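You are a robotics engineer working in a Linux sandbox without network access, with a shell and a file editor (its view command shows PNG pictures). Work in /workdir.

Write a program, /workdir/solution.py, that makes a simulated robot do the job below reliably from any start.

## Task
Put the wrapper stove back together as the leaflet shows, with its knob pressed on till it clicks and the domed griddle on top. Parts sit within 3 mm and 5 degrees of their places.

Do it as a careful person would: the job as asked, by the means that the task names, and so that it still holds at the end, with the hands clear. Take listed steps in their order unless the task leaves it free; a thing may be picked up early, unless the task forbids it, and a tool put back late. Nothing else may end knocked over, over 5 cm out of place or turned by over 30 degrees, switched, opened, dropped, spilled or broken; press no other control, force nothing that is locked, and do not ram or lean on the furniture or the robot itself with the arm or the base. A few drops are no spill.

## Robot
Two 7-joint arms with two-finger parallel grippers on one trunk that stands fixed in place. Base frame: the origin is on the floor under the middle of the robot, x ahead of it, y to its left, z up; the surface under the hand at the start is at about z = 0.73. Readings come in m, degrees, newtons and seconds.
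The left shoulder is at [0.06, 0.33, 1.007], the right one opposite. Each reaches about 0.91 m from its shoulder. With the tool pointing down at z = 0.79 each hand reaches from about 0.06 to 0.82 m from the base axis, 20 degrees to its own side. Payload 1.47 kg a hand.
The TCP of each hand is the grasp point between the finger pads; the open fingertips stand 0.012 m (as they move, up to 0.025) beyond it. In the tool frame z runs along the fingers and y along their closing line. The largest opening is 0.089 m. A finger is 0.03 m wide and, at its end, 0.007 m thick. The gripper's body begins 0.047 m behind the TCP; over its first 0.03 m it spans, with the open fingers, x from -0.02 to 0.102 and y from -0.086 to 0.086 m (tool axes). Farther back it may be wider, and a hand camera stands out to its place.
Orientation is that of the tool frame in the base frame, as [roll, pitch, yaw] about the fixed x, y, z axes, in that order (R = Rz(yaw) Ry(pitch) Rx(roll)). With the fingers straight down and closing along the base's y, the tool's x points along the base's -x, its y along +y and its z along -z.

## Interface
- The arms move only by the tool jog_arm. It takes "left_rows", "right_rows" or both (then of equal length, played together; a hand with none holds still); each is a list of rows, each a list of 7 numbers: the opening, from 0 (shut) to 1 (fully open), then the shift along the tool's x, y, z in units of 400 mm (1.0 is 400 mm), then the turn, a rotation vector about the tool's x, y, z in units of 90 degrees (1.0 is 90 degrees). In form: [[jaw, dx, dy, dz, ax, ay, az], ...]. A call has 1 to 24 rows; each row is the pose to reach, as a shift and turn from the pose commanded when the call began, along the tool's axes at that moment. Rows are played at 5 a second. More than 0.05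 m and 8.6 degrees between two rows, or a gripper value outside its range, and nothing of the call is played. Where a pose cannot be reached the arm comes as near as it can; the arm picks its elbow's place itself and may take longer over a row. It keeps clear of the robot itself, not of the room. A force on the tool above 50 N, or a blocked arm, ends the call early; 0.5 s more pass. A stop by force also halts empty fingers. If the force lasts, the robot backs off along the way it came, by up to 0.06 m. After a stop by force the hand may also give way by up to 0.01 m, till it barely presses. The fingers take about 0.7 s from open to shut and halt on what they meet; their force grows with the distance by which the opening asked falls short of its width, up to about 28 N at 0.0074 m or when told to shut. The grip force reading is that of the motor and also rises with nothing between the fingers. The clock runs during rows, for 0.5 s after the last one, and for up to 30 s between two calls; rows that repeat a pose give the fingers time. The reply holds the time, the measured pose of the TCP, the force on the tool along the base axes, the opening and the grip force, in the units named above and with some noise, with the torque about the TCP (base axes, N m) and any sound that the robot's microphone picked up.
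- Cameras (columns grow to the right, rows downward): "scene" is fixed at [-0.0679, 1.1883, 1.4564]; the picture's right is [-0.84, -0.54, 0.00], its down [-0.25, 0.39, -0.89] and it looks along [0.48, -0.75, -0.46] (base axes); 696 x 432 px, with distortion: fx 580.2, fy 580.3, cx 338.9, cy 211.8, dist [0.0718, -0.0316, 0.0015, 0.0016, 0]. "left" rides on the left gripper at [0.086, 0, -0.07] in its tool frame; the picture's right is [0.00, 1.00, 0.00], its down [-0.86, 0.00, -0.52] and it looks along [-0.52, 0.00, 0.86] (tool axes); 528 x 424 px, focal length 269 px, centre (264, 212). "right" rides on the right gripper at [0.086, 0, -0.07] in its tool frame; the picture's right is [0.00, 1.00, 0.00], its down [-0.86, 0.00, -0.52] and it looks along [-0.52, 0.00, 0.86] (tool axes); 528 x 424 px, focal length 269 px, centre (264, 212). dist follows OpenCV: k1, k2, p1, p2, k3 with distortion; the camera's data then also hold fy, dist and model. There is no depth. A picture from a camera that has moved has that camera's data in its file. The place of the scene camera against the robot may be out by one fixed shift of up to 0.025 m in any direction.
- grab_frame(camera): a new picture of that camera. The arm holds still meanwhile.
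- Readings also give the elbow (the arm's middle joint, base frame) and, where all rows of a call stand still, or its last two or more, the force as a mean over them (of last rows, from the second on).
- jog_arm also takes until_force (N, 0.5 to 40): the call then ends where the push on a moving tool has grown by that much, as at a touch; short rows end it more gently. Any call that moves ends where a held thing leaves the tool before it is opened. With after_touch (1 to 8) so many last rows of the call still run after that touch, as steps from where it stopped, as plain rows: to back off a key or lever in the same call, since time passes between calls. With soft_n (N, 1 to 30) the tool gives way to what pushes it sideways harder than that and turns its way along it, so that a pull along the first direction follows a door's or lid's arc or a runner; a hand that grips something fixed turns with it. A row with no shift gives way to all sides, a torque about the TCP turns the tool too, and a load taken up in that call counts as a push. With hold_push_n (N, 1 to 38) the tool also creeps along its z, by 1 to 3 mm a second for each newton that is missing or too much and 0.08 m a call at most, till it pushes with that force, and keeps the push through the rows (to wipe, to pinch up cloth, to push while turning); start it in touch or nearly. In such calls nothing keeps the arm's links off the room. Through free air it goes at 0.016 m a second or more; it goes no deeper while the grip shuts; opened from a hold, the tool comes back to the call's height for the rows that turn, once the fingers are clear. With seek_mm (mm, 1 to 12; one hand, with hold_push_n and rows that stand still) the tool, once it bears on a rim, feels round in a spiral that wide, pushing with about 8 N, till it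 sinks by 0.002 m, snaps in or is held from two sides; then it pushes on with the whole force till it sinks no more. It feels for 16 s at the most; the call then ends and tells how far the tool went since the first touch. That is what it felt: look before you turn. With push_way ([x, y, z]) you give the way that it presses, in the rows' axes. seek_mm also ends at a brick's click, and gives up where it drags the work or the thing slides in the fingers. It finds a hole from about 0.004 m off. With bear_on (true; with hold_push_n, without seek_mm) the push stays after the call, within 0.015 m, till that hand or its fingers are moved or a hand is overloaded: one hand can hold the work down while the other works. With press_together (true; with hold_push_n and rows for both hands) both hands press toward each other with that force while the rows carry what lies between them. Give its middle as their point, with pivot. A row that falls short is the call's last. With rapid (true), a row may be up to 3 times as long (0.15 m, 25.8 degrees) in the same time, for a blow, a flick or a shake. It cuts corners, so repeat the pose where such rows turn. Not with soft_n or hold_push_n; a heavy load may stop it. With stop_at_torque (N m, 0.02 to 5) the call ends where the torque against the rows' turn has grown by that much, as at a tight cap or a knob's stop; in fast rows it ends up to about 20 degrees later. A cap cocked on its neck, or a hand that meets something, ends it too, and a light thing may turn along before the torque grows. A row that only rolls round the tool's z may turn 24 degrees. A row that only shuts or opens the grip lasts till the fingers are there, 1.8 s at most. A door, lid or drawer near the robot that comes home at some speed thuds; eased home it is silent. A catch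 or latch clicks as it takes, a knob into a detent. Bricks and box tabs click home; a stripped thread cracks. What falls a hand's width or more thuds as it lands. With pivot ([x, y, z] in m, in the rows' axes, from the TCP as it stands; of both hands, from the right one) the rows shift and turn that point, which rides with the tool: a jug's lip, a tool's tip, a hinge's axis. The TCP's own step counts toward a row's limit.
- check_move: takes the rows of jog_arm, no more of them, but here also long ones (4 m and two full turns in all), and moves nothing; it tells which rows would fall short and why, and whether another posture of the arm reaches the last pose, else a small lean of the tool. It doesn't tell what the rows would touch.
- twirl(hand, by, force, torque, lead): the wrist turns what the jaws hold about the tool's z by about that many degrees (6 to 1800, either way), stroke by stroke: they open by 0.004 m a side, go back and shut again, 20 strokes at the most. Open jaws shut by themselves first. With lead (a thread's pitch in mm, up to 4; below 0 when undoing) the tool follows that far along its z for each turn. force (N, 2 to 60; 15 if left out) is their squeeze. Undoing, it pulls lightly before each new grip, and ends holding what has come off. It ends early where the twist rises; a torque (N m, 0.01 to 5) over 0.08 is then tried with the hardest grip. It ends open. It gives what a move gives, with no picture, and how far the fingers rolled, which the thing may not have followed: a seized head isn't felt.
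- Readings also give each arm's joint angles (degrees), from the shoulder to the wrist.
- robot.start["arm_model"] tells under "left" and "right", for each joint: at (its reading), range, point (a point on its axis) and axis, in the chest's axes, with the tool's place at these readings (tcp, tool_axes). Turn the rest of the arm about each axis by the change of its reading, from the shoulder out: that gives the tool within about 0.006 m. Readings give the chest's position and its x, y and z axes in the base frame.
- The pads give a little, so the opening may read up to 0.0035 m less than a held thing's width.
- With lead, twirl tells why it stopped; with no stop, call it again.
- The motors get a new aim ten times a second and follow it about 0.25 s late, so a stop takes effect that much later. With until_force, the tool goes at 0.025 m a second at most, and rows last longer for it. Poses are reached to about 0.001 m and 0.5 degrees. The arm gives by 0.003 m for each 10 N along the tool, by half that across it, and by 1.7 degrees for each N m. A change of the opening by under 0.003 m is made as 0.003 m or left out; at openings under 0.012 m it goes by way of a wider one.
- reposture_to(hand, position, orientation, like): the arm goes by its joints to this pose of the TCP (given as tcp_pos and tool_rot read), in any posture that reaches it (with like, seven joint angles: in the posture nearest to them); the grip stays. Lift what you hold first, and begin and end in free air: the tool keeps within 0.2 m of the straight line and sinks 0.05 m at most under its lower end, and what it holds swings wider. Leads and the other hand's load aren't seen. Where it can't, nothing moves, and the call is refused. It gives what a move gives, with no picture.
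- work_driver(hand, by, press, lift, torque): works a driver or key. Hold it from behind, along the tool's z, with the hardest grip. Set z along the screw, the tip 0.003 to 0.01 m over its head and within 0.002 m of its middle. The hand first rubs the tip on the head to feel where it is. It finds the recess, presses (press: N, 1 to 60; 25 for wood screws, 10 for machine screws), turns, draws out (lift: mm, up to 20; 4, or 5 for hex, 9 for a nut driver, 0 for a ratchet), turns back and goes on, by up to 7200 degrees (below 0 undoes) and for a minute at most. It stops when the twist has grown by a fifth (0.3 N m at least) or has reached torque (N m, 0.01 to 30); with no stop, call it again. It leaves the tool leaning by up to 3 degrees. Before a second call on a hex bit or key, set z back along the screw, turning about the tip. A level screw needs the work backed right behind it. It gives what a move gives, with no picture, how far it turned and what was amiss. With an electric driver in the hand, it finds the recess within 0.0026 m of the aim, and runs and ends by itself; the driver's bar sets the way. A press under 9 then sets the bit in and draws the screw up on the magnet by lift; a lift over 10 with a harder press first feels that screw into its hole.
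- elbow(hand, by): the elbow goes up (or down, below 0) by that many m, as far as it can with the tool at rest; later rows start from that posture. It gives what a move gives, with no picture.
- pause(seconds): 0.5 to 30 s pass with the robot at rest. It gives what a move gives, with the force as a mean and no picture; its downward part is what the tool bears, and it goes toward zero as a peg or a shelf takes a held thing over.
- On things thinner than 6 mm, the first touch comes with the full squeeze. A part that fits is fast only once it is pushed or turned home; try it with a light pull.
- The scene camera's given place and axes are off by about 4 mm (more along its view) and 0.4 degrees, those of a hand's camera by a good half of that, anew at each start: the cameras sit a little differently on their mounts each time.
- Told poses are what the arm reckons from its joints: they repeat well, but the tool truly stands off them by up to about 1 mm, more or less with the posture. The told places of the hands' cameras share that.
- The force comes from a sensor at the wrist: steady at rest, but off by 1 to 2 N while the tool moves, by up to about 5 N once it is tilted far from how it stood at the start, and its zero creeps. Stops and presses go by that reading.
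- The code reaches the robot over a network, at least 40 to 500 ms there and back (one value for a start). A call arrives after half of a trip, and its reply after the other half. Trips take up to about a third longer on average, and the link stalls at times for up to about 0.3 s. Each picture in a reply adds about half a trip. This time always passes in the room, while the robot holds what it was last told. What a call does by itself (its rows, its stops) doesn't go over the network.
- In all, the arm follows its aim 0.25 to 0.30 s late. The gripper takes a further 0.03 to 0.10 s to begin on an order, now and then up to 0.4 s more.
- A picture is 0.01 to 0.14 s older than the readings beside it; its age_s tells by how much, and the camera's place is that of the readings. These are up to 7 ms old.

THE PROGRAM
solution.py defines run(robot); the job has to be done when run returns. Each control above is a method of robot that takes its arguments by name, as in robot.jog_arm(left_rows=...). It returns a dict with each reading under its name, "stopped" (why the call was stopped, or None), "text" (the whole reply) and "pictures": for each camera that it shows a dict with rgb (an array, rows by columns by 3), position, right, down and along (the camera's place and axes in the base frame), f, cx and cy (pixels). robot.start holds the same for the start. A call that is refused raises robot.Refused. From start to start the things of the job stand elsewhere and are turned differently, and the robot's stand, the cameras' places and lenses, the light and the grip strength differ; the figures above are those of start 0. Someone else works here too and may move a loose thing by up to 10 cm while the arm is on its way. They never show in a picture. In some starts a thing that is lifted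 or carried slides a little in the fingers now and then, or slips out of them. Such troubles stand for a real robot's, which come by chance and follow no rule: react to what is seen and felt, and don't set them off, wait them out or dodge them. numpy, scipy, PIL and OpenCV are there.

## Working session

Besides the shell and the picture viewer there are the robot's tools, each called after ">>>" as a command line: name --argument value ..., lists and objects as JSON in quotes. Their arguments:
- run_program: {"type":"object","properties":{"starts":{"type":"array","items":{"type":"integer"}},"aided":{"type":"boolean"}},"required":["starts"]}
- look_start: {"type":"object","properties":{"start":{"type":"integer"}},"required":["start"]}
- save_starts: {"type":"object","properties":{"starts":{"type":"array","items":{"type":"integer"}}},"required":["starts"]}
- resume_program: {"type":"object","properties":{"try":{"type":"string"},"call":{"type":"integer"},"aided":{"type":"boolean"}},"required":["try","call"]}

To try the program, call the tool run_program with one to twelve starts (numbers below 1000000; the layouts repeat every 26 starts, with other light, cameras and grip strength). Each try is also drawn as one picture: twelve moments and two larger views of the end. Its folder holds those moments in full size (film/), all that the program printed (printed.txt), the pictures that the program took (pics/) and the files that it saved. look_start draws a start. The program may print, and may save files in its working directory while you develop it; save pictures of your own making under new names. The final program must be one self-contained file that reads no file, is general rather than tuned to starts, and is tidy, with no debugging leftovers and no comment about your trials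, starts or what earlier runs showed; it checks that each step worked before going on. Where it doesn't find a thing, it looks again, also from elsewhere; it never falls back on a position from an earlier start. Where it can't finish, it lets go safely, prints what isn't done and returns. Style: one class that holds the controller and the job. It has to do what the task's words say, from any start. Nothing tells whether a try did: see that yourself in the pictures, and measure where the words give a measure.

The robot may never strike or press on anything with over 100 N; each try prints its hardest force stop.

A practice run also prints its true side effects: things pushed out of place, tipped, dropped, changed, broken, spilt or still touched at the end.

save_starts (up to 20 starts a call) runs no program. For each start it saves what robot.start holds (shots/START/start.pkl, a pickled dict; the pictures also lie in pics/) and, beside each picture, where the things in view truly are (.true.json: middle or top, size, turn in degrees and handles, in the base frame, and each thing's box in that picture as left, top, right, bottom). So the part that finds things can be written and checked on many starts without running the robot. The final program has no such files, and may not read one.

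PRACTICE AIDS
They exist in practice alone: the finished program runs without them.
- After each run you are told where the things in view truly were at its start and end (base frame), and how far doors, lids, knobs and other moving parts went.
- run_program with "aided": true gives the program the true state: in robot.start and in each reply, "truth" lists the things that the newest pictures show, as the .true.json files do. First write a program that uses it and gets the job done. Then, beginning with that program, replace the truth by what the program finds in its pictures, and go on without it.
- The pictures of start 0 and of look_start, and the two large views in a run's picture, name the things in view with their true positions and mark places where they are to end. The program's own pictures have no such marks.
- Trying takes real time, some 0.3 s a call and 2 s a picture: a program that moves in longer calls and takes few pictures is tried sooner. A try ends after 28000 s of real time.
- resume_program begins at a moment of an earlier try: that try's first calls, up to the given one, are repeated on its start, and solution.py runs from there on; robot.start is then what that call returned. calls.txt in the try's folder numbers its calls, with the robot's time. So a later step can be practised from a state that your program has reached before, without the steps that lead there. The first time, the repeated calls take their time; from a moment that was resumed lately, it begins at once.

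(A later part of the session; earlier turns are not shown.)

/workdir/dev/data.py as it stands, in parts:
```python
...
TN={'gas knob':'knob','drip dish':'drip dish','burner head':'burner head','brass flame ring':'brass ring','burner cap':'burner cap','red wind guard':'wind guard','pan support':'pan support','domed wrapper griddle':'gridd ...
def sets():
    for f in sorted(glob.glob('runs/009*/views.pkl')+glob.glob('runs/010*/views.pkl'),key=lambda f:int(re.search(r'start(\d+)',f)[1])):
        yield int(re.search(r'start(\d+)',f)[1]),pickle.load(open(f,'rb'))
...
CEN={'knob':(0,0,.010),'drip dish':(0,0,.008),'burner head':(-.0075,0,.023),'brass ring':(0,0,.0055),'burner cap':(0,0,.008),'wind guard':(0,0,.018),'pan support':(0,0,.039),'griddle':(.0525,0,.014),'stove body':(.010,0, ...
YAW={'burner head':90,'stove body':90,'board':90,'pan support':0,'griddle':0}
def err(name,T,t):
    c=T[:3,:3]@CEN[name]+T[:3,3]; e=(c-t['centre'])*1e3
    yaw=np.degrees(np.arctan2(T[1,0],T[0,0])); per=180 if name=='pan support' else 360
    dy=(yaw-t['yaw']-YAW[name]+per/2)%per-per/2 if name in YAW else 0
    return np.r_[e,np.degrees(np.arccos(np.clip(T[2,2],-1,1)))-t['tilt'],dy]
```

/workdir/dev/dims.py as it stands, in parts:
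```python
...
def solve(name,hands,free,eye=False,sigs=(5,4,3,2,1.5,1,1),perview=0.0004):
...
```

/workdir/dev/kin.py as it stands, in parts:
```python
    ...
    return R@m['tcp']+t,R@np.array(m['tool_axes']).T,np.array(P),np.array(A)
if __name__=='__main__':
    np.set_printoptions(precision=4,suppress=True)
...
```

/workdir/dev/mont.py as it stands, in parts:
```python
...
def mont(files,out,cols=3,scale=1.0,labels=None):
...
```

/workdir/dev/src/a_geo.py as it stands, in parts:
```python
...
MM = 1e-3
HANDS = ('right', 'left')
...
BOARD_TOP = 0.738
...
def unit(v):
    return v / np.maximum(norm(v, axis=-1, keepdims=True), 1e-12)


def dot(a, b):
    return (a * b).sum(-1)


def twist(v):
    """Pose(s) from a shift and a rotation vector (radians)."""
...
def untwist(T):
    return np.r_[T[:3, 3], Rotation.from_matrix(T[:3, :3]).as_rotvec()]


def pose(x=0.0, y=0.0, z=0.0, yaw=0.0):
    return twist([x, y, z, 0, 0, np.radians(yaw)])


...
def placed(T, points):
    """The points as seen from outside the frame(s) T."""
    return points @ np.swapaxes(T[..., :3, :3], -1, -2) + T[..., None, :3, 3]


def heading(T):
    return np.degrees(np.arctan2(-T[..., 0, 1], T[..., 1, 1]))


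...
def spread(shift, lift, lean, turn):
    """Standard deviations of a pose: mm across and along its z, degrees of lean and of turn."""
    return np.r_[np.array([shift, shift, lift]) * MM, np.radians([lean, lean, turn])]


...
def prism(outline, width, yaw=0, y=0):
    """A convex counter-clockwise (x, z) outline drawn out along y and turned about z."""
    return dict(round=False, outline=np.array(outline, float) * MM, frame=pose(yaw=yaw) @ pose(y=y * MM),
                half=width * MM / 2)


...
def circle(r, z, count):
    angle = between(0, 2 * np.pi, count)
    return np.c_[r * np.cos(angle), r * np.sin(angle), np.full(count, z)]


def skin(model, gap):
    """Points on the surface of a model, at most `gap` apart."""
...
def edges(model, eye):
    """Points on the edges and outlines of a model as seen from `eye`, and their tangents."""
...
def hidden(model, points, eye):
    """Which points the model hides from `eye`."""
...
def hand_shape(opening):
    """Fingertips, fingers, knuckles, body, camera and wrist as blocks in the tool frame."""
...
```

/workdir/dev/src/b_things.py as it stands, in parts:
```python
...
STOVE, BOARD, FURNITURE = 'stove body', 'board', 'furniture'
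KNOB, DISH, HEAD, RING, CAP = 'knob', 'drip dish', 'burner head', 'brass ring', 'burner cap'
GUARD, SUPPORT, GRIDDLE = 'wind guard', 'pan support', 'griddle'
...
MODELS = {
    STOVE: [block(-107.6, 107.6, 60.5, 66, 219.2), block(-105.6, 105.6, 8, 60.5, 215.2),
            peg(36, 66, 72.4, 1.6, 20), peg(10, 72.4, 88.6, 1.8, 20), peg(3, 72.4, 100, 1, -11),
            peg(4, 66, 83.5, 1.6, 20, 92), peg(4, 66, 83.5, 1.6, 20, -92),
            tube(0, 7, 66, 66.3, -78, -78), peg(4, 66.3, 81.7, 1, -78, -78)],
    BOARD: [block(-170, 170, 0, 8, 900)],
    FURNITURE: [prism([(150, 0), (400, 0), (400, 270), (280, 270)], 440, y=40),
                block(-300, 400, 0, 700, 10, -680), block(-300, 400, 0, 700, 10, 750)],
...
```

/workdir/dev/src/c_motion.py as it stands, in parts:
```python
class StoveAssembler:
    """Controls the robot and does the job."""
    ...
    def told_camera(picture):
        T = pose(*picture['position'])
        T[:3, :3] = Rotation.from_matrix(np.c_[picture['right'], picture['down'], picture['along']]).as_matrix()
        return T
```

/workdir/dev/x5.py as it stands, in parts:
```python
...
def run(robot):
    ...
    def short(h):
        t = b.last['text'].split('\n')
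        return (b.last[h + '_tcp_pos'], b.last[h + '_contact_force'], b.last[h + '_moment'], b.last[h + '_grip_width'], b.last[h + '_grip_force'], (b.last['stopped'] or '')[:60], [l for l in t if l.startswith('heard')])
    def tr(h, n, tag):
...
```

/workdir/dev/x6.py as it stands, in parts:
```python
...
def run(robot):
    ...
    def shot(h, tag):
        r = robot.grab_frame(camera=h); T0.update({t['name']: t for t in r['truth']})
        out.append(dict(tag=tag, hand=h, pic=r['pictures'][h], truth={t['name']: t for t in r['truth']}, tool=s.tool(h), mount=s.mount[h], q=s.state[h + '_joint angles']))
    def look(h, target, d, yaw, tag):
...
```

View /workdir/pics/m.png

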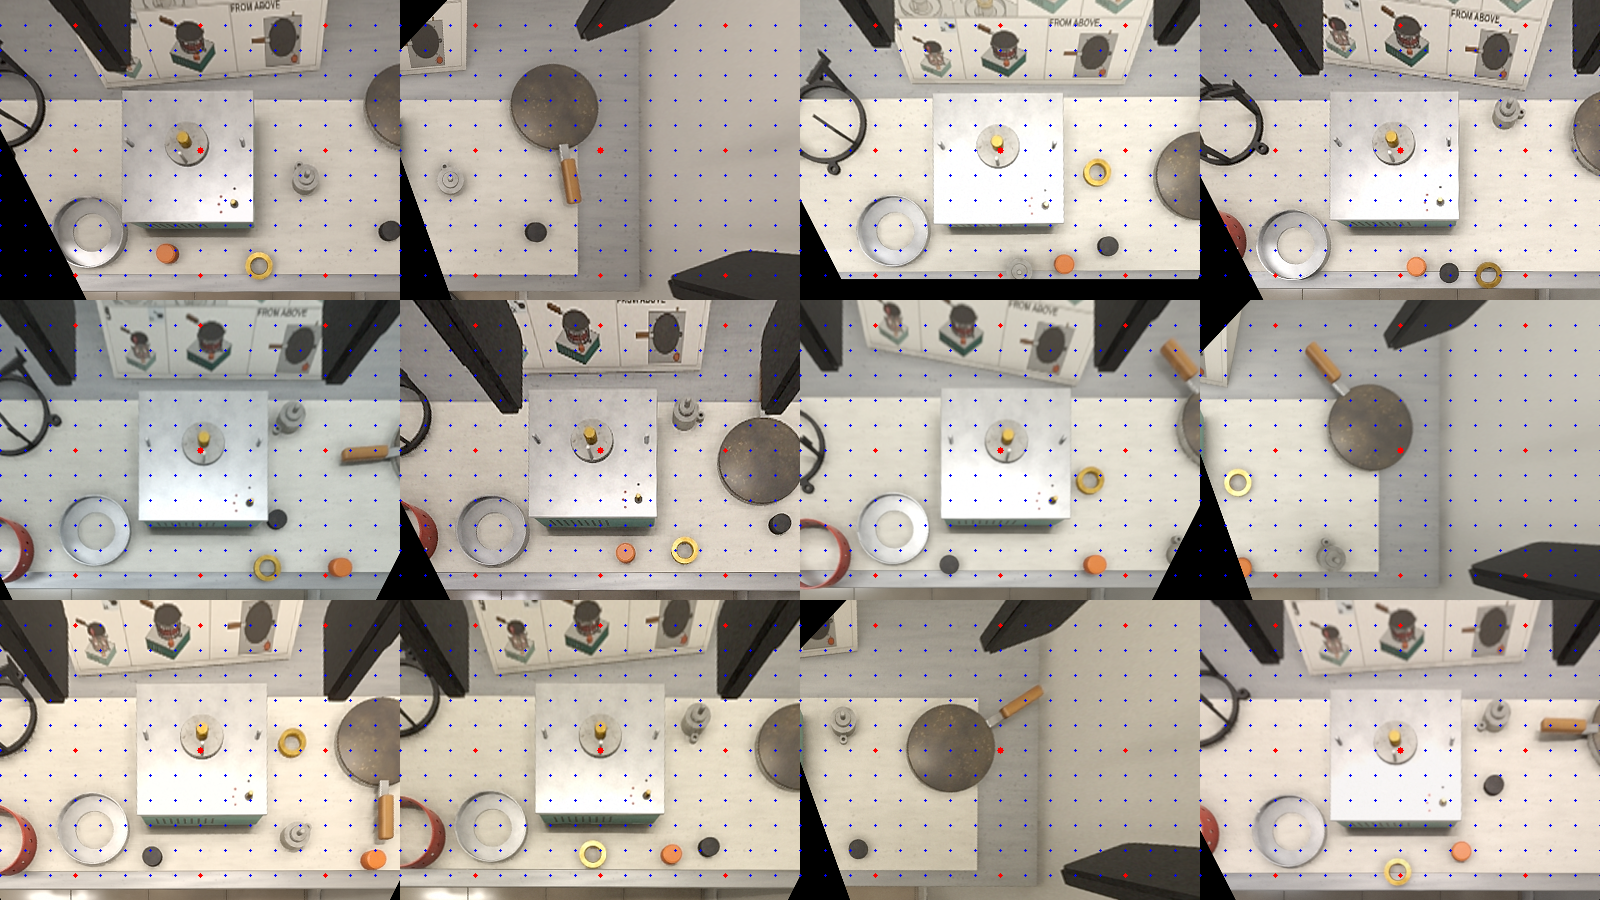

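```bash
cd /workdir; python3 - <<'EOF'
import re
p='dev/src/b_things.py'; s=open(p).read()
s=s.replace("prism([(150, 0), (400, 0), (400, 270), (280, 270)], 440, y=40)","prism([(160, 0), (400, 0), (400, 270), (280, 270)], 480, y=-20)")
s+='''
# Hue (degrees), saturation and brightness (1 is the board's) that a thing's surface lies within.
COLOURS = {
    STOVE: ((120, 200), (0.2, 1), (0.03, 0.9)),
    KNOB: ((3, 32), (0.45, 1), (0.3, 2)),
    DISH: ((-30, 330), (0, 0.2), (0.3, 2)),
    HEAD: ((-30, 330), (0, 0.2), (0.28, 0.92)),
    RING: ((33, 68), (0.25, 1), (0.25, 2)),
    CAP: ((-30, 330), (0, 0.45), (0, 0.42)),
    GUARD: ((-15, 14), (0.42, 1), (0.12, 1.2)),
    SUPPORT: ((-30, 330), (0, 0.5), (0, 0.45)),
    GRIDDLE: ((-30, 330), (0, 0.8), (0.1, 0.72)),
}
'''
open(p,'w').write(s)
EOF
cat > dev/src/d_see.py <<'EOF'

    def take(self, hand):
        picture = self.robot.grab_frame(camera=hand)['pictures'][hand]
        return self.prepare(picture, hand, self.state[hand + '_grip_width'])

    def prepare(self, picture, hand, opening):
        """A picture with what the matching needs: the part free of fingers, colours and edge directions."""
        rgb = cv2.GaussianBlur(picture['rgb'].astype(np.float32), (0, 0), 0.6)
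        view = dict(hand=hand, told=self.told_camera(picture), f=picture['f'], light=255 * (rgb / 255) ** GAMMA,
                    centre=np.array([picture['cx'], picture['cy']]) - 0.5)
        free = np.zeros(rgb.shape[:2], np.uint8)
        free[1:-20, 1:-1] = 1
        for solid in hand_shape(opening)[:7]:
            points = placed(inv(self.mount[hand] @ self.mount_error[hand]), skin([solid], 1))
            cv2.fillConvexPoly(free, cv2.convexHull(self.pixels(view, points).astype(np.int32)), 0)
        view['free'] = cv2.erode(free, np.ones((7, 7), np.uint8)) > 0
        white = np.percentile(rgb[view['free']], 85, axis=0).astype(np.float32)
        view['hsv'] = cv2.cvtColor(rgb / white, cv2.COLOR_RGB2HSV)
        view['hsv'][..., 0] = (view['hsv'][..., 0] + 30) % 360 - 30
        gx, gy = (cv2.Sobel(rgb, cv2.CV_32F, k, 1 - k) / 8 for k in (1, 0))
        energy = (gx ** 2 + gy ** 2).sum(2) + (2 + 0.02 * rgb.mean(2)) ** 2
        view['fine'] = np.dstack([(gx ** 2 - gy ** 2).sum(2), 2 * (gx * gy).sum(2)]) / energy[..., None]
        view['coarse'] = cv2.GaussianBlur(view['fine'], (0, 0), 1.6)
        return view

    def camera(self, view):
        return view['told'] @ self.mount_error[view['hand']]

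    @staticmethod
    def pixels(view, points):
        """Where points, given in the camera's frame, lie in the picture."""
        return (points[..., :2] / points[..., 2:].clip(0.005) * view['f'] + view['centre']).clip(-3000, 3000)

    @staticmethod
    def lookup(image, uv):
        column, row = np.moveaxis(np.round(uv).astype(int), -1, 0)
        return image[row.clip(0, image.shape[0] - 1), column.clip(0, image.shape[1] - 1)]

    def project(self, view, poses, points, tangents):
        """Pixels of a thing's edge points at the pose(s), and the edges' normals in the picture."""
        to_camera = inv(self.camera(view)) @ poses
        uv = self.pixels(view, placed(to_camera, points))
        along = unit(self.pixels(view, placed(to_camera, points + 1e-4 * tangents)) - uv)
        return uv, along[..., ::-1] * [-1, 1]

    def in_sight(self, name, T, view, points):
        """Which points of a thing are in the picture and hidden neither by itself nor by other things."""
        eye, world = self.camera(view)[:3, 3], placed(T, points)
        seen = self.lookup(view['free'], self.pixels(view, placed(inv(self.camera(view)), world)))
        for other, at in {**self.where, name: T}.items():
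            near = norm(at[:2, 3] - T[:2, 3]) < self.radius[other] + self.radius[name] + 0.05
            if other == name or (near and other not in (BOARD, FURNITURE)):
                seen[seen] = ~hidden(MODELS[other], placed(inv(at), world[seen]), placed(inv(at), eye[None])[0])
        return seen

    def visible_edges(self, name, T, view):
        points, tangents = edges(MODELS[name], (inv(T) @ self.camera(view))[:3, 3])
        seen = self.in_sight(name, T, view, points)
        return points[seen], tangents[seen]

    def agreement(self, view, level, uv, normal):
        """How well the picture's edges run along the model's at each point, from -1 to 1."""
        flow, nx, ny = self.lookup(view[level], uv), normal[..., 0], normal[..., 1]
        return (flow[..., 0] * (nx ** 2 - ny ** 2) + flow[..., 1] * 2 * nx * ny) * self.lookup(view['free'], uv)

    def edge_score(self, name, T, views, level='fine'):
        values = [self.agreement(view, level, *self.project(view, T, *self.visible_edges(name, T, view)))
                  for view in views]
        return np.concatenate(values).sum() / (sum(map(len, values)) + 8)

    def colour_match(self, name, view, uv):
        low, high = np.array(COLOURS[name]).T
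        hsv = self.lookup(view['hsv'], uv)
        return ((hsv >= low) & (hsv <= high)).all(-1) & self.lookup(view['free'], uv)

    def colour_score(self, name, T, views):
        """The share of a thing's visible surface that has its colour."""
        points = self.skins[name][::max(1, len(self.skins[name]) // 600)]
        points = points + 0.3 * MM * unit(points - points.mean(0))
        matches = [self.colour_match(name, view, self.pixels(view, placed(
            inv(self.camera(view)) @ T, points[self.in_sight(name, T, view, points)]))) for view in views]
        return np.concatenate(matches).sum() / (sum(map(len, matches)) + 2)

    def edge_offsets(self, name, T, view, scale):
        """For each edge point: how its pixel moves with the pose, the way to the picture's edge, a weight."""
        points, tangents = self.visible_edges(name, T, view)
        if len(points) < 4:
            return np.zeros((0, 6)), np.zeros(0), np.zeros(0)
        uv, normal = self.project(view, T, points, tangents)
        across = np.arange(-int(3 * scale) - 1, int(3 * scale) + 1.1, 0.5)
        spots = uv[:, None] + normal[:, None] * across[:, None]
        along = normal[:, None, ::-1] * [-1, 1]
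        profile = sum(cv2.remap(view['light'], (spots + k * along).astype(np.float32), None, cv2.INTER_CUBIC,
                                borderMode=cv2.BORDER_REPLICATE) for k in (-1, 0, 1)) / 3
        slope = np.sqrt(((profile[:, 2:] - profile[:, :-2]) ** 2).mean(-1))
        before, here, after = slope[:, :-2], slope[:, 1:-1], slope[:, 2:]
        strength = np.where((here > before) & (here >= after) & (here > 2.5), here, 0)
        offset = across[2:-2] + (0.25 * (before - after) / np.minimum(before - 2 * here + after, -1e-6)).clip(-1, 1)
        best = np.arange(len(uv)), (np.sqrt(strength) * np.exp(-0.5 * (offset / scale) ** 2)).argmax(1)
        nudged = inv(self.camera(view)) @ T @ twist(1e-5 * np.eye(6))
        motion = dot(self.pixels(view, placed(nudged, points)) - uv, normal).T / 1e-5
        return motion, offset[best], np.sqrt(np.minimum(strength[best] / 15, 1)) * min(1, 150 / len(uv))

    def refine(self, name, T, views, deviation, prior=None, scales=(3, 2, 1.4, 1, 1)):
        """Draws a pose onto the pictures' edges, held to `prior` by `deviation`; also gives its information."""
        prior = T if prior is None else prior
        for scale in scales:
            motion, offset, weight = map(np.concatenate, zip(*(self.edge_offsets(name, T, v, scale) for v in views)))
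            step = np.zeros(6)
            for _ in range(6):
                weighted = motion.T * weight / (1 + ((offset - motion @ step) / (0.5 * scale)) ** 2)
                information = weighted @ motion + np.diag(deviation ** -2)
                step = np.linalg.solve(information, weighted @ offset - untwist(inv(prior) @ T) / deviation ** 2)
            T = T @ twist(step)
        return T, information
EOF
cat > dev/harness.py <<'EOF'
exec(open('dev/data.py').read())
import os,time
SRC=''.join(open(f).read() for f in sorted(glob.glob('dev/src/*.py')))
exec(SRC)
GAMMA=float(os.environ.get('GAMMA',globals().get('GAMMA',1)))
class Fake:
    def __init__(s,n): s.start=pickle.load(open(f'shots/{n}/start.pkl','rb'))
def true_pose(name,t):
    yaw=t['yaw']+YAW.get(name,0); T=pose(yaw=yaw); T[:3,3]=t['centre']-T[:3,:3]@CEN[name]; return T
def load(n,V):
    a=StoveAssembler(Fake(n)); T={}
    a.radius={k:norm(p[:,:2],axis=1).max() for k,p in a.skins.items()}
    for v in V: T.update({TN[k]:t for k,t in v['truth'].items() if k in TN}); v['view']=a.prepare(v['pic'],v['hand'],.089)
    return a,T
def draw(a,view,rgb,things,zoom=None,size=400):
    im=rgb[:,:,::-1].copy(); im[~view['free']]=im[~view['free']]//2+[60,0,0]
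    U=[a.project(view,T,*a.visible_edges(n,T,view))[0] for n,T in things]; u=np.vstack(U)
    if zoom and len(u)>3:
        lo=u.min(0)-10;hi=u.max(0)+10;k=size/(hi-lo).max()
        im=cv2.warpAffine(im,np.array([[k,0,-lo[0]*k],[0,k,-lo[1]*k]]),(size,size),flags=cv2.INTER_CUBIC); u=(u-lo)*k
    for q in u: cv2.circle(im,tuple(int(x) for x in np.round(q)),1 if zoom else 0,(0,255,0),-1)
    return im
EOF
cat > dev/t1.py <<'EOF'
exec(open('dev/harness.py').read())
def calib(a,views,S0):
    fits=[]
    for v in views:
        M,I=a.refine(STOVE,S0,[v],spread(8,8,2,2),scales=(4,3,2,1.4,1,1))
        fits.append((v,M,np.linalg.cholesky(inv(inv(I)+np.diag(spread(.4,.4,.08,.08)**2))).T))
    def res(x):
        S=S0@pose(*x[:4]); E=dict(zip(HANDS,twist(x[4:].reshape(2,6))))
        r=[W@untwist(inv(M)@v['told']@inv(E[v['hand']])@inv(v['told'])@S) for v,M,W in fits]
        return np.r_[np.concatenate(r),(S[2,3]-BOARD_TOP)/.0005,x[4:]/np.tile(spread(2,2,.25,.25),2)]
    o=least_squares(res,np.zeros(16),loss='soft_l1',x_scale=1e-3);x=o.x
    a.mount_error=dict(zip(HANDS,twist(x[4:].reshape(2,6))))
    return S0@pose(*x[:4]),x,o.fun
if __name__=='__main__':
  E={};COL={};ims=[]
  for n,V in sets():
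    a,T=load(n,V); t0=time.time()
    S,x,f=calib(a,[v['view'] for v in V if v['tag'] in('A','S1','S2','W2')],true_pose(STOVE,T[STOVE]))
    print(n,'stove',err(STOVE,S,T[STOVE]),'R',x[4:10]*1e3,'L',x[10:]*1e3,'rms',f.std().round(2),round(time.time()-t0,1))
    a.where[STOVE]=S
    for v in V:
        if v['tag'] in TN:
            nm=TN[v['tag']];t=T[nm]
            if t['tilt']>0: continue
            P,I=a.refine(nm,true_pose(nm,t),[v['view']],spread(5,5,5,5))
            E.setdefault(nm,[]).append(np.r_[err(nm,P,t),a.edge_score(nm,P,[v['view']]),a.colour_score(nm,P,[v['view']])])
            if n in(10,11): ims.append(draw(a,v['view'],v['pic']['rgb'],[(nm,P)],1))
    if n==10: ims.append(draw(a,V[1]['view'],V[1]['pic']['rgb'],[(STOVE,S)]))
  for nm,e in E.items(): e=np.array(e);print(nm,len(e),'mean',e.mean(0),'sd',e.std(0),'min',e.min(0)[-2:])
  mont(ims,'pics/m.png',4,.75)
EOF
GAMMA=1 python3 dev/t1.py; GAMMA=2.2 python3 dev/t1.py | tail -12
```

```text
0 stove [ 0.44 -1.19 -0.05  0.   -0.08] R [0.26 2.48 4.74 2.33 0.62 0.68] L [ 0.83  1.84  0.12 -0.29  0.33 -2.36] rms 1.52 0.9
1 stove [ 0.94 -0.16 -0.01  0.   -0.04] R [-1.56  5.67  2.11  4.08 -2.74  2.3 ] L [ 0.58  1.59  2.98  2.04 -1.24  1.8 ] rms 1.23 0.9
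2 stove [ 0.6  -1.09 -0.1   0.    0.35] R [ 0.76 -0.4   0.28  3.9   1.44  0.17] L [ 3.88  3.08 -3.66  2.99  0.6  -8.74] rms 1.89 1.0
5 stove [ 0.61 -0.82 -0.23  0.    0.1 ] R [ 0.41  0.3  -5.51  2.43  1.09  0.92] L [-0.34  0.79 -2.49 -1.26  0.09 -0.29] rms 1.58 0.9
8 stove [ 0.25 -1.27 -0.26  0.    0.14] R [-0.05 -0.23 -3.81 -1.13  3.86  0.79] L [ 1.71  0.32 -1.43  2.22  0.14 -1.32] rms 1.57 1.0
10 stove [ 0.08 -0.2  -0.08  0.   -0.03] R [ 0.63  1.67 -2.03  1.58  4.42  1.67] L [ 3.59  0.32  1.81 -2.84 -2.42 -3.17] rms 1.35 0.8
11 stove [ 0.78 -0.76 -0.28  0.    0.05] R [-2.32  2.28 -4.   -2.45  3.11 -0.56] L [ 3.14  0.35  0.4  -0.02  1.18 -0.54] rms 1.25 0.9
13 stove [ 0.17 -0.16 -0.07  0.    0.07] R [-1.03 -1.43 -1.89  2.5   0.42 -0.41] L [ 0.01  2.32  1.62  1.1  -1.95 -8.49] rms 1.47 0.7
14 stove [ 0.72 -1.32 -0.27  0.    0.08] R [ 1.16  2.8   0.24  4.82  1.31 -0.19] L [ 0.65  1.3  -1.97  0.42  0.64 -4.37] rms 1.51 0.6
19 stove [ 1.06  0.37 -0.12  0.    0.2 ] R [-0.49  0.37  0.48  2.24  3.24  1.28] L [ 1.04  1.52 -2.   -1.38 -3.26 -3.04] rms 1.35 0.6
21 stove [ 1.35 -0.31  0.01  0.    0.07] R [-1.34 -0.02  0.65  4.4   2.62 -2.63] L [ 5.32  0.7   0.11  4.96 -1.16  2.28] rms 1.58 0.6
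22 stove [ 1.95  0.44 -0.15  0.   -0.1 ] R [-1.54 -0.1  -3.41  3.24 -0.48 -0.96] L [ 1.95  0.63  0.77 -0.28 -2.36 -0.46] rms 1.19 0.6
23 stove [-0.23  0.56  0.02  0.    0.06] R [-0.1   0.11  2.36  2.59 -2.02 -2.58] L [-0.52 -1.56 -2.41 -1.64 -4.78 -2.97] rms 1.83 0.5
25 stove [ 0.47 -0.65 -0.17  0.    0.11] R [-3.82 -0.66 -3.27 -1.56  4.03 -3.42] L [ -0.56   0.35  -0.63   2.16  -2.24 -11.13] rms 1.7 0.6
knob 13 mean [-0.53 -0.65 -3.97  4.18  0.    0.78  0.61] sd [0.57 0.98 2.93 1.33 0.   0.03 0.08] min [0.75 0.49]
burner head 14 mean [ 0.52 -0.23  0.33  0.44  0.21  0.66  0.97] sd [0.49 1.36 0.89 0.27 0.35 0.06 0.03] min [0.56 0.89]
brass ring 12 mean [ 1.11  0.33 -2.07  1.26  0.    0.85  0.88] sd [0.74 1.07 1.07 0.82 0.   0.02 0.07] min [0.79 0.76]
burner cap 13 mean [ 0.63 -0.72 -5.65  4.97  0.    0.83  0.68] sd [1.7  1.01 1.95 3.41 0.   0.02 0.13] min [0.8  0.42]
drip dish 14 mean [-0.74 -0.37 -1.42  0.76  0.    0.8   0.98] sd [1.29 0.78 0.93 0.43 0.   0.05 0.  ] min [0.7  0.98]
pan support 9 mean [-0.33 -0.59  0.03  0.33  0.3   0.79  0.54] sd [1.24 1.71 0.95 0.12 0.27 0.04 0.09] min [0.73 0.39]
griddle 10 mean [ 0.11 -0.35 -1.47  0.34  0.1   0.86  0.91] sd [0.78 0.62 0.84 0.16 0.31 0.04 0.03] min [0.79 0.86]
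wind guard 11 mean [-0.43 -0.31 -1.15  1.13  0.    0.87  0.42] sd [1.02 1.   1.1  0.81 0.   0.04 0.08] min [0.8  0.32]
21 stove [ 1.37 -0.23  0.01  0.    0.08] R [-1.48  0.    0.59  4.69  3.18 -2.57] L [ 5.83  0.68 -0.33  5.18 -2.68  0.86] rms 1.61 1.0
22 stove [ 1.98  0.32 -0.09  0.   -0.09] R [-1.77 -0.04 -3.29  3.79 -0.13 -1.2 ] L [ 1.79  0.43  0.92 -0.77 -2.06  0.15] rms 1.29 0.9
23 stove [ 0.    0.51  0.05  0.   -0.02] R [-0.06  0.27  2.34  3.16 -2.39 -2.12] L [-0.23 -1.41 -3.12 -1.25 -4.73 -2.66] rms 1.78 0.7
25 stove [ 0.44 -1.01 -0.13  0.    0.06] R [-3.81 -0.77 -3.23 -1.09  3.77 -3.95] L [-0.72 -0.01 -2.03  1.58 -0.09 -6.07] rms 1.77 0.8
knob 13 mean [-0.44 -0.51 -2.98  4.36  0.    0.78  0.61] sd [0.57 1.12 2.59 1.14 0.   0.04 0.08] min [0.71 0.5 ]
burner head 14 mean [ 0.52 -0.14  0.39  0.36  0.22  0.65  0.97] sd [0.53 1.33 0.99 0.3  0.4  0.07 0.03] min [0.55 0.89]
brass ring 12 mean [ 1.12  0.24 -1.75  1.22  0.    0.85  0.87] sd [0.62 1.03 1.34 0.93 0.   0.02 0.07] min [0.8  0.76]
burner cap 13 mean [ 0.63  0.09 -0.96  8.59  0.    0.83  0.51] sd [1.04 1.33 2.2  2.87 0.   0.02 0.13] min [0.79 0.37]
drip dish 14 mean [-0.8  -0.26 -1.37  0.88  0.    0.8   0.98] sd [1.35 0.96 0.85 0.54 0.   0.05 0.  ] min [0.7  0.98]
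pan support 9 mean [-0.67 -0.66 -0.2   0.26  0.26  0.79  0.54] sd [1.36 1.92 0.59 0.08 0.24 0.05 0.11] min [0.73 0.38]
griddle 10 mean [ 0.01 -0.4  -0.4   0.36  0.06  0.86  0.89] sd [0.69 0.73 0.9  0.13 0.31 0.04 0.03] min [0.8  0.85]
wind guard 11 mean [-0.27 -0.9  -0.85  0.61  0.    0.88  0.39] sd [1.08 1.35 1.03 0.66 0.   0.04 0.11] min [0.75 0.25]
```

View /workdir/pics/m.png

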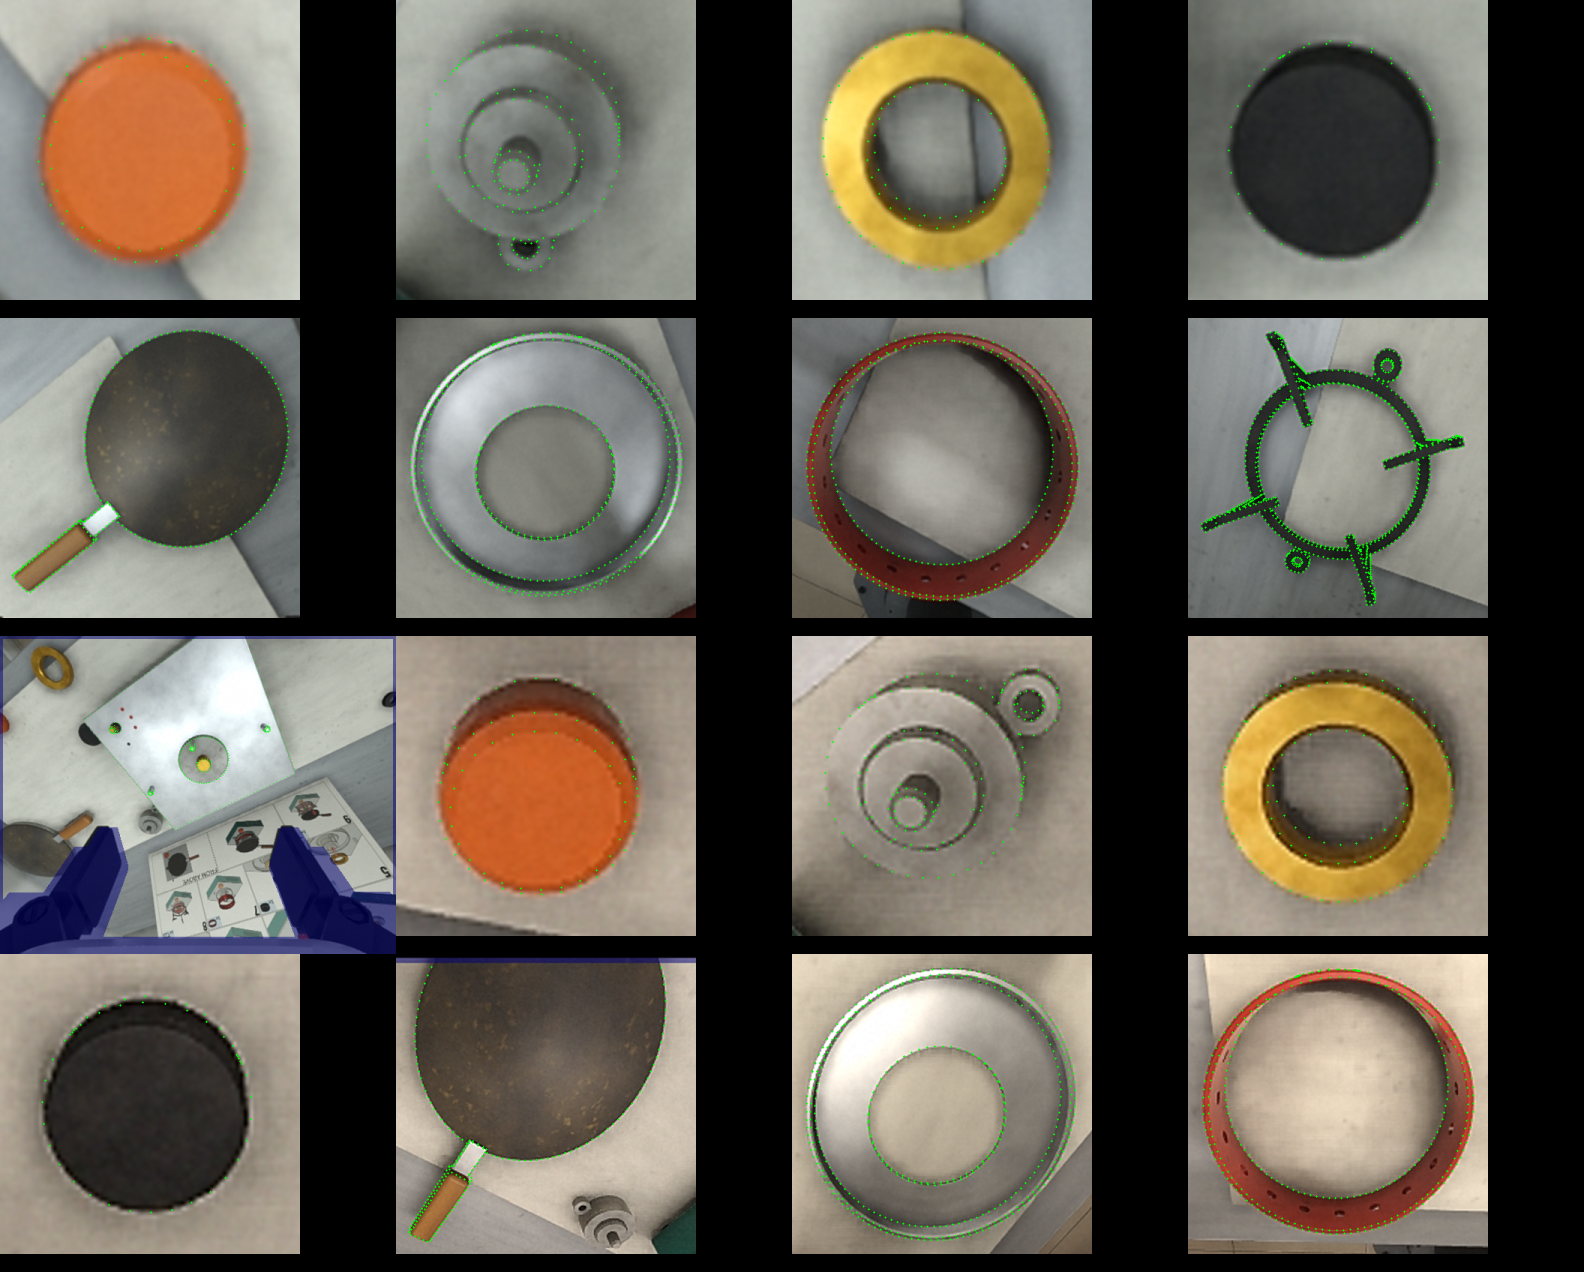

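```bash
cd /workdir; cat > dev/t2.py <<'EOF'
exec(open('dev/harness.py').read())
ims=[]
for n,V in sets():
    if n not in(19,11,22): continue
    a,T=load(n,V)
    R=np.array([v['pic']['rgb'] for v in V if v['hand']=='right']).astype('f4')
    im=np.percentile(R,80,axis=0)[:,:,::-1]; im=(255*(im/255)**.5).astype('u1')
    k=4; x0,y0=70,245
    z=cv2.warpAffine(im,np.array([[k,0,-x0*k],[0,k,-y0*k]],'f4'),(500,700),flags=cv2.INTER_CUBIC)
    view=V[0]['view']; m=hand_shape(.089)[:4]; P,_=edges(m,a.mount['right'][:3,3]); P=P[~hidden(m,P,a.mount['right'][:3,3])]
    for q in (a.pixels(view,placed(inv(a.mount['right']),P))-[x0,y0])*k: cv2.circle(z,tuple(int(x) for x in np.round(q)),1,(0,255,0),-1)
    ims.append(z); print(untwist(a.mount['right'])*1e3)
mont(ims,'pics/m.png',3,1)
EOF
python3 dev/t2.py
```

```text
[  84.9     0.    -69.9  -424.36 -425.26 1528.35]
[  85.46   -0.55  -70.1  -426.05 -425.12 1526.27]
[  85.5     0.8   -69.8  -427.15 -427.1  1529.04]
```

View /workdir/pics/m.png

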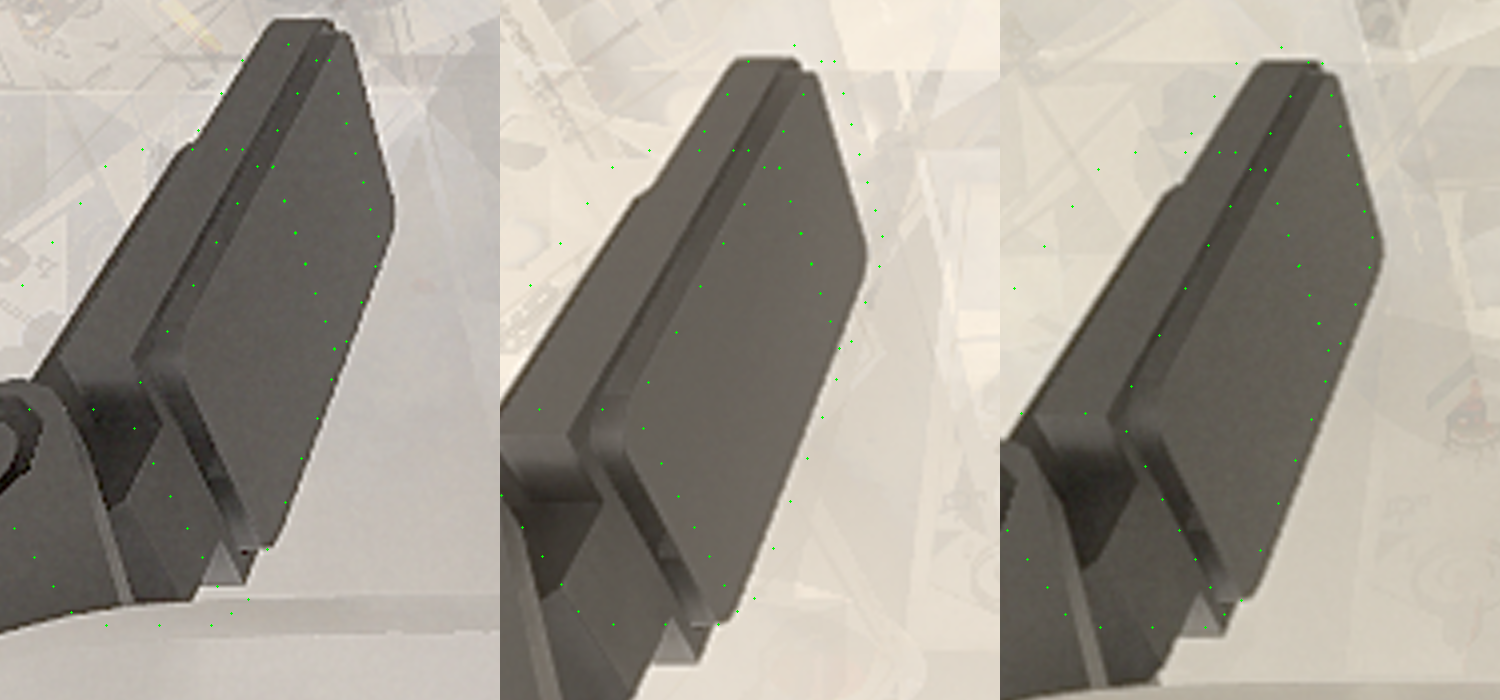

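```bash
cd /workdir; cat > dev/t3.py <<'EOF'
exec(open('dev/harness.py').read())
for n,V in sets():
    a=StoveAssembler(Fake(n))
    for h in HANDS:
        M=np.array([untwist(inv(v['tool'])@a.told_camera(v['pic'])) for v in V if v['hand']==h])*1e3
        if n<12: print(n,h,'start',untwist(a.mount[h])*1e3,'run',M.mean(0),'sd',M.std(0))
EOF
python3 dev/t3.py
```

```text
0 right start [  85.14   -0.37  -69.8  -426.71 -427.34 1529.38] run [  85.95   -0.03  -69.91 -425.89 -426.12 1528.53] sd [0.52 0.53 0.19 1.38 0.87 0.47]
0 left start [  86.5    -0.4   -69.6  -426.28 -427.09 1528.26] run [  85.91    0.15  -69.97 -425.96 -426.58 1528.78] sd [0.7  0.77 0.17 0.93 0.89 0.67]
1 right start [  85.18    0.43  -69.95 -426.26 -426.22 1529.68] run [  85.74   -0.    -69.78 -426.09 -426.08 1529.05] sd [0.27 0.56 0.3  0.63 0.78 0.74]
1 left start [  85.1    -0.55  -70.1  -425.45 -425.56 1528.68] run [  85.64    0.25  -69.9  -425.76 -426.05 1529.24] sd [0.67 0.76 0.27 0.73 0.89 0.52]
2 right start [  84.8    -0.7   -69.7  -426.1  -426.33 1528.14] run [  85.44   -0.22  -69.88 -426.38 -425.18 1527.13] sd [0.57 0.72 0.2  1.09 0.69 0.43]
2 left start [  86.2    -1.1   -69.9  -426.09 -424.94 1528.17] run [  85.6    -0.    -69.63 -426.16 -425.8  1527.92] sd [1.17 0.82 0.09 0.6  0.52 0.74]
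5 right start [  85.8    -0.9   -70.   -426.48 -426.13 1529.59] run [  85.56   -0.22  -70.01 -426.04 -425.92 1528.92] sd [0.59 0.41 0.13 0.35 0.63 0.65]
5 left start [  86.3    -0.05  -69.9  -425.83 -425.82 1528.09] run [  85.72    0.13  -70.16 -425.56 -426.2  1529.06] sd [0.49 0.72 0.1  0.46 0.44 0.58]
8 right start [  84.92   -0.67  -69.65 -427.24 -424.83 1526.93] run [  85.89   -0.06  -69.62 -426.78 -425.91 1526.09] sd [0.63 0.65 0.17 1.6  1.   0.5 ]
8 left start [  86.6    -0.7   -69.8  -427.1  -424.62 1526.25] run [  85.88    0.01  -69.8  -426.62 -424.93 1526.21] sd [0.95 0.81 0.06 0.66 0.73 0.7 ]
10 right start [  86.3    -0.7   -70.   -426.46 -426.14 1529.54] run [  85.8     0.18  -69.99 -425.99 -426.29 1529.35] sd [0.49 0.66 0.14 0.4  0.71 0.71]
10 left start [  86.28    0.71  -69.95 -426.17 -425.04 1530.39] run [  85.77    0.17  -69.99 -425.7  -426.21 1529.44] sd [0.79 0.83 0.26 0.52 0.76 0.61]
11 right start [  84.9     0.    -69.9  -424.36 -425.26 1528.35] run [  85.54   -0.08  -69.7  -426.35 -425.11 1527.31] sd [0.49 0.6  0.21 1.54 1.86 0.89]
11 left start [  85.3    -1.1   -70.1  -424.69 -424.72 1527.74] run [  85.74   -0.01  -70.09 -426.54 -425.79 1527.3 ] sd [0.65 0.58 0.2  1.12 2.35 0.76]
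```

```bash
cd /workdir; cat > dev/t3.py <<'EOF'
exec(open('dev/harness.py').read())
for n,V in sets():
    a=StoveAssembler(Fake(n))
    for h in HANDS:
        D=np.array([np.r_[(a.told_camera(v['pic'])[:3,3]-placed(v['tool'],np.array([[.0858,0,-.07]]))[0])*1e3,heading(v['tool']),v['tool'][:3,3]*100] for v in V if v['hand']==h])
        if n in(0,8): print(n,h);print(D)
        else: print(n,h,D[:,:3].mean(0),D[:,:3].std(0))
EOF
python3 dev/t3.py; cat runs/010_start0/pics/00[0-3]*.json | head -c 1500
```

```text
0 right
[[   0.3    -0.76   -0.2    -0.2    50.04  -10.03  112.04]
 [   0.13   -1.     -0.24  -29.73   58.4     5.71  100.42]
 [   0.38   -0.39   -0.2   -70.2    55.05  -24.6   107.57]
 [   0.31   -1.02    0.05   89.9    57.72  -23.32  107.52]
 [   0.17   -0.66    0.13   75.15   60.72   -0.04  100.62]
 [   0.08   -0.57   -0.2  -129.9    42.29    6.53   87.71]
 [   0.05   -0.54   -0.15  133.2    58.1   -16.38   89.18]
 [   0.37   -0.62   -0.25   86.3    42.64   -3.27   87.22]
 [   0.3    -0.62   -0.05  177.7    48.29  -34.61   87.6 ]
 [  -0.19   -0.78    0.27  146.43   66.88  -36.16   95.49]]
0 left
[[  -0.84   -0.5     0.06   29.82   58.54    1.89  100.61]
 [  -0.95   -0.28   -0.15   70.2    54.94   32.13  107.63]
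 [  -0.9    -0.58   -0.05  -90.2    57.89   30.57  107.67]
 [  -0.9    -0.21   -0.17  -74.97   61.01    7.33  100.55]
 [  -1.     -0.55    0.15   59.1    52.03   24.96   87.54]
 [  -0.63   -0.71    0.05 -148.8    43.29   45.51   88.41]
 [  -1.28   -0.19   -0.36  110.63   70.85   43.25   98.09]]
1 right [ 0.5   0.27 -0.2 ] [0.19 0.21 0.29]
1 left [ 0.56 -0.87 -0.03] [0.21 0.21 0.2 ]
2 right [ 0.59 -0.79 -0.1 ] [0.19 0.14 0.19]
2 left [-0.94 -1.05 -0.38] [0.16 0.22 0.08]
5 right [ 0.18 -0.73  0.02] [0.2  0.13 0.14]
5 left [-0.83 -0.18  0.13] [0.21 0.17 0.1 ]
8 right
[[   0.58   -0.74   -0.05    0.     50.03  -10.01  111.94]
 [   0.7    -0.86   -0.41  -29.95   58.39    0.7   100.66]
 [   0.49   -0.62   -0.4   -70.1    55.12  -29.6   107.73]
 [   0.51   -0.52   -0.55   90.1    57.77  -28.31  107.63]
 [   0.61   -0.6    -0.43   74.98   60.89   -5.02  100.64]
 [   0.57   -0.92   -0.55 -129.7    39.27   -7.36   87.72]
 [   0.23   -0.66   -0.16  132.72   68.63  -21.16   88.46]
 [   0.82   -0.8    -0.25   86.6    40.32  -13.79   87.31]
 [   0.42   -0.9    -0.25  177.5    39.56  -12.46   87.46]
 [   0.5    -0.61   -0.48  146.47   70.82  -45.22   95.02]]
8 left
[[  -0.69   -0.85   -0.31   29.72   58.51   -3.16  100.62]
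 [  -0.82   -0.78   -0.25   70.1    55.06   27.17  107.55]
 [  -1.03   -1.     -0.3   -89.9    57.78   25.62  107.59]
 [  -0.87   -0.73   -0.14  -75.12   60.88    2.21  100.69]
 [  -0.92   -0.69   -0.1    59.5    49.17   19.94   87.56]
 [  -1.05   -0.88   -0.2  -148.7    46.2    34.86   88.53]
 [  -1.19   -0.7    -0.2   110.6    68.55   32.48   98.21]]
10 right [-0.59 -0.53 -0.02] [0.2  0.2  0.13]
10 left [-0.86  0.75 -0.14] [0.09 0.25 0.17]
11 right [ 0.73  0.23 -0.28] [0.19 0.25 0.2 ]
11 left [ 0.26 -0.8   0.11] [0.11 0.18 0.2 ]
13 right [-0.64 -0.81 -0.16] [0.13 0.18 0.13]
13 left [-1.18  0.69 -0.3 ] [0.19 0.27 0.2 ]
14 right [ 0.33 -0.75 -0.07] [0.16 0.26 0.18]
14 left [-1.04 -0.46 -0.2 ] [0.21 0.24 0.2 ]
19 right [ 0.4  -0.58 -0.07] [0.26 0.16 0.28]
19 left [-0.84 -0.67 -0.07] [0.2  0.14 0.12]
21 right [ 0.69 -0.1  -0.1 ] [0.16 0.17 0.17]
21 left [-0.06 -0.73 -0.07] [0.14 0.19 0.2 ]
22 right [ 0.26  1.09 -0.14] [0.07 0.18 0.22]
22 left [ 1.24 -0.31 -0.12] [0.16 0.19 0.18]
23 right [-0.51  0.89 -0.26] [0.16 0.26 0.18]
23 left [ 1.03  0.85 -0.22] [0.14 0.18 0.2 ]
25 right [ 0.29 -0.74 -0.24] [0.2  0.2  0.12]
25 left [-1.07 -0.65 -0.17] [0.22 0.18 0.12]
{"position": [0.3377, 0.1848, 1.0835], "right": [0.0, 1.0, -0.0005], "down": [0.8554, 0.0002, 0.518], "along": [0.518, -0.0005, -0.8554], "f": 269.0, "cx": 264.0, "cy": 212.0, "age_s": 0.024}{"position": [0.2942, -0.1, 1.1571], "right": [-0.0006, 1.0, -0.0018], "down": [0.857, 0.0015, 0.5153], "along": [0.5153, -0.0013, -0.857], "f": 269.0, "cx": 264.0, "cy": 212.0, "age_s": 0.02}{"position": [-0.0679, 1.1883, 1.4564], "right": [-0.8412, -0.5407, 0.0], "down": [-0.2493, 0.3879, -0.8873], "along": [0.4798, -0.7464, -0.4611], "f": 580.2, "cx": 338.9, "cy": 211.8, "fy": 580.3, "dist": [0.0718, -0.0316, 0.0015, 0.0016, 0],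 "model": "radial", "age_s": 0.062}{"position": [0.4149, -0.101, 1.1902], "right": [0.0037, 1.0, 0.0042], "down": [0.8551, -0.0053, 0.5186], "along": [0.5186, 0.0017, -0.8551], "f": 269.0, "cx": 264.0, "cy": 212.0, "age_s": 0.041}
```

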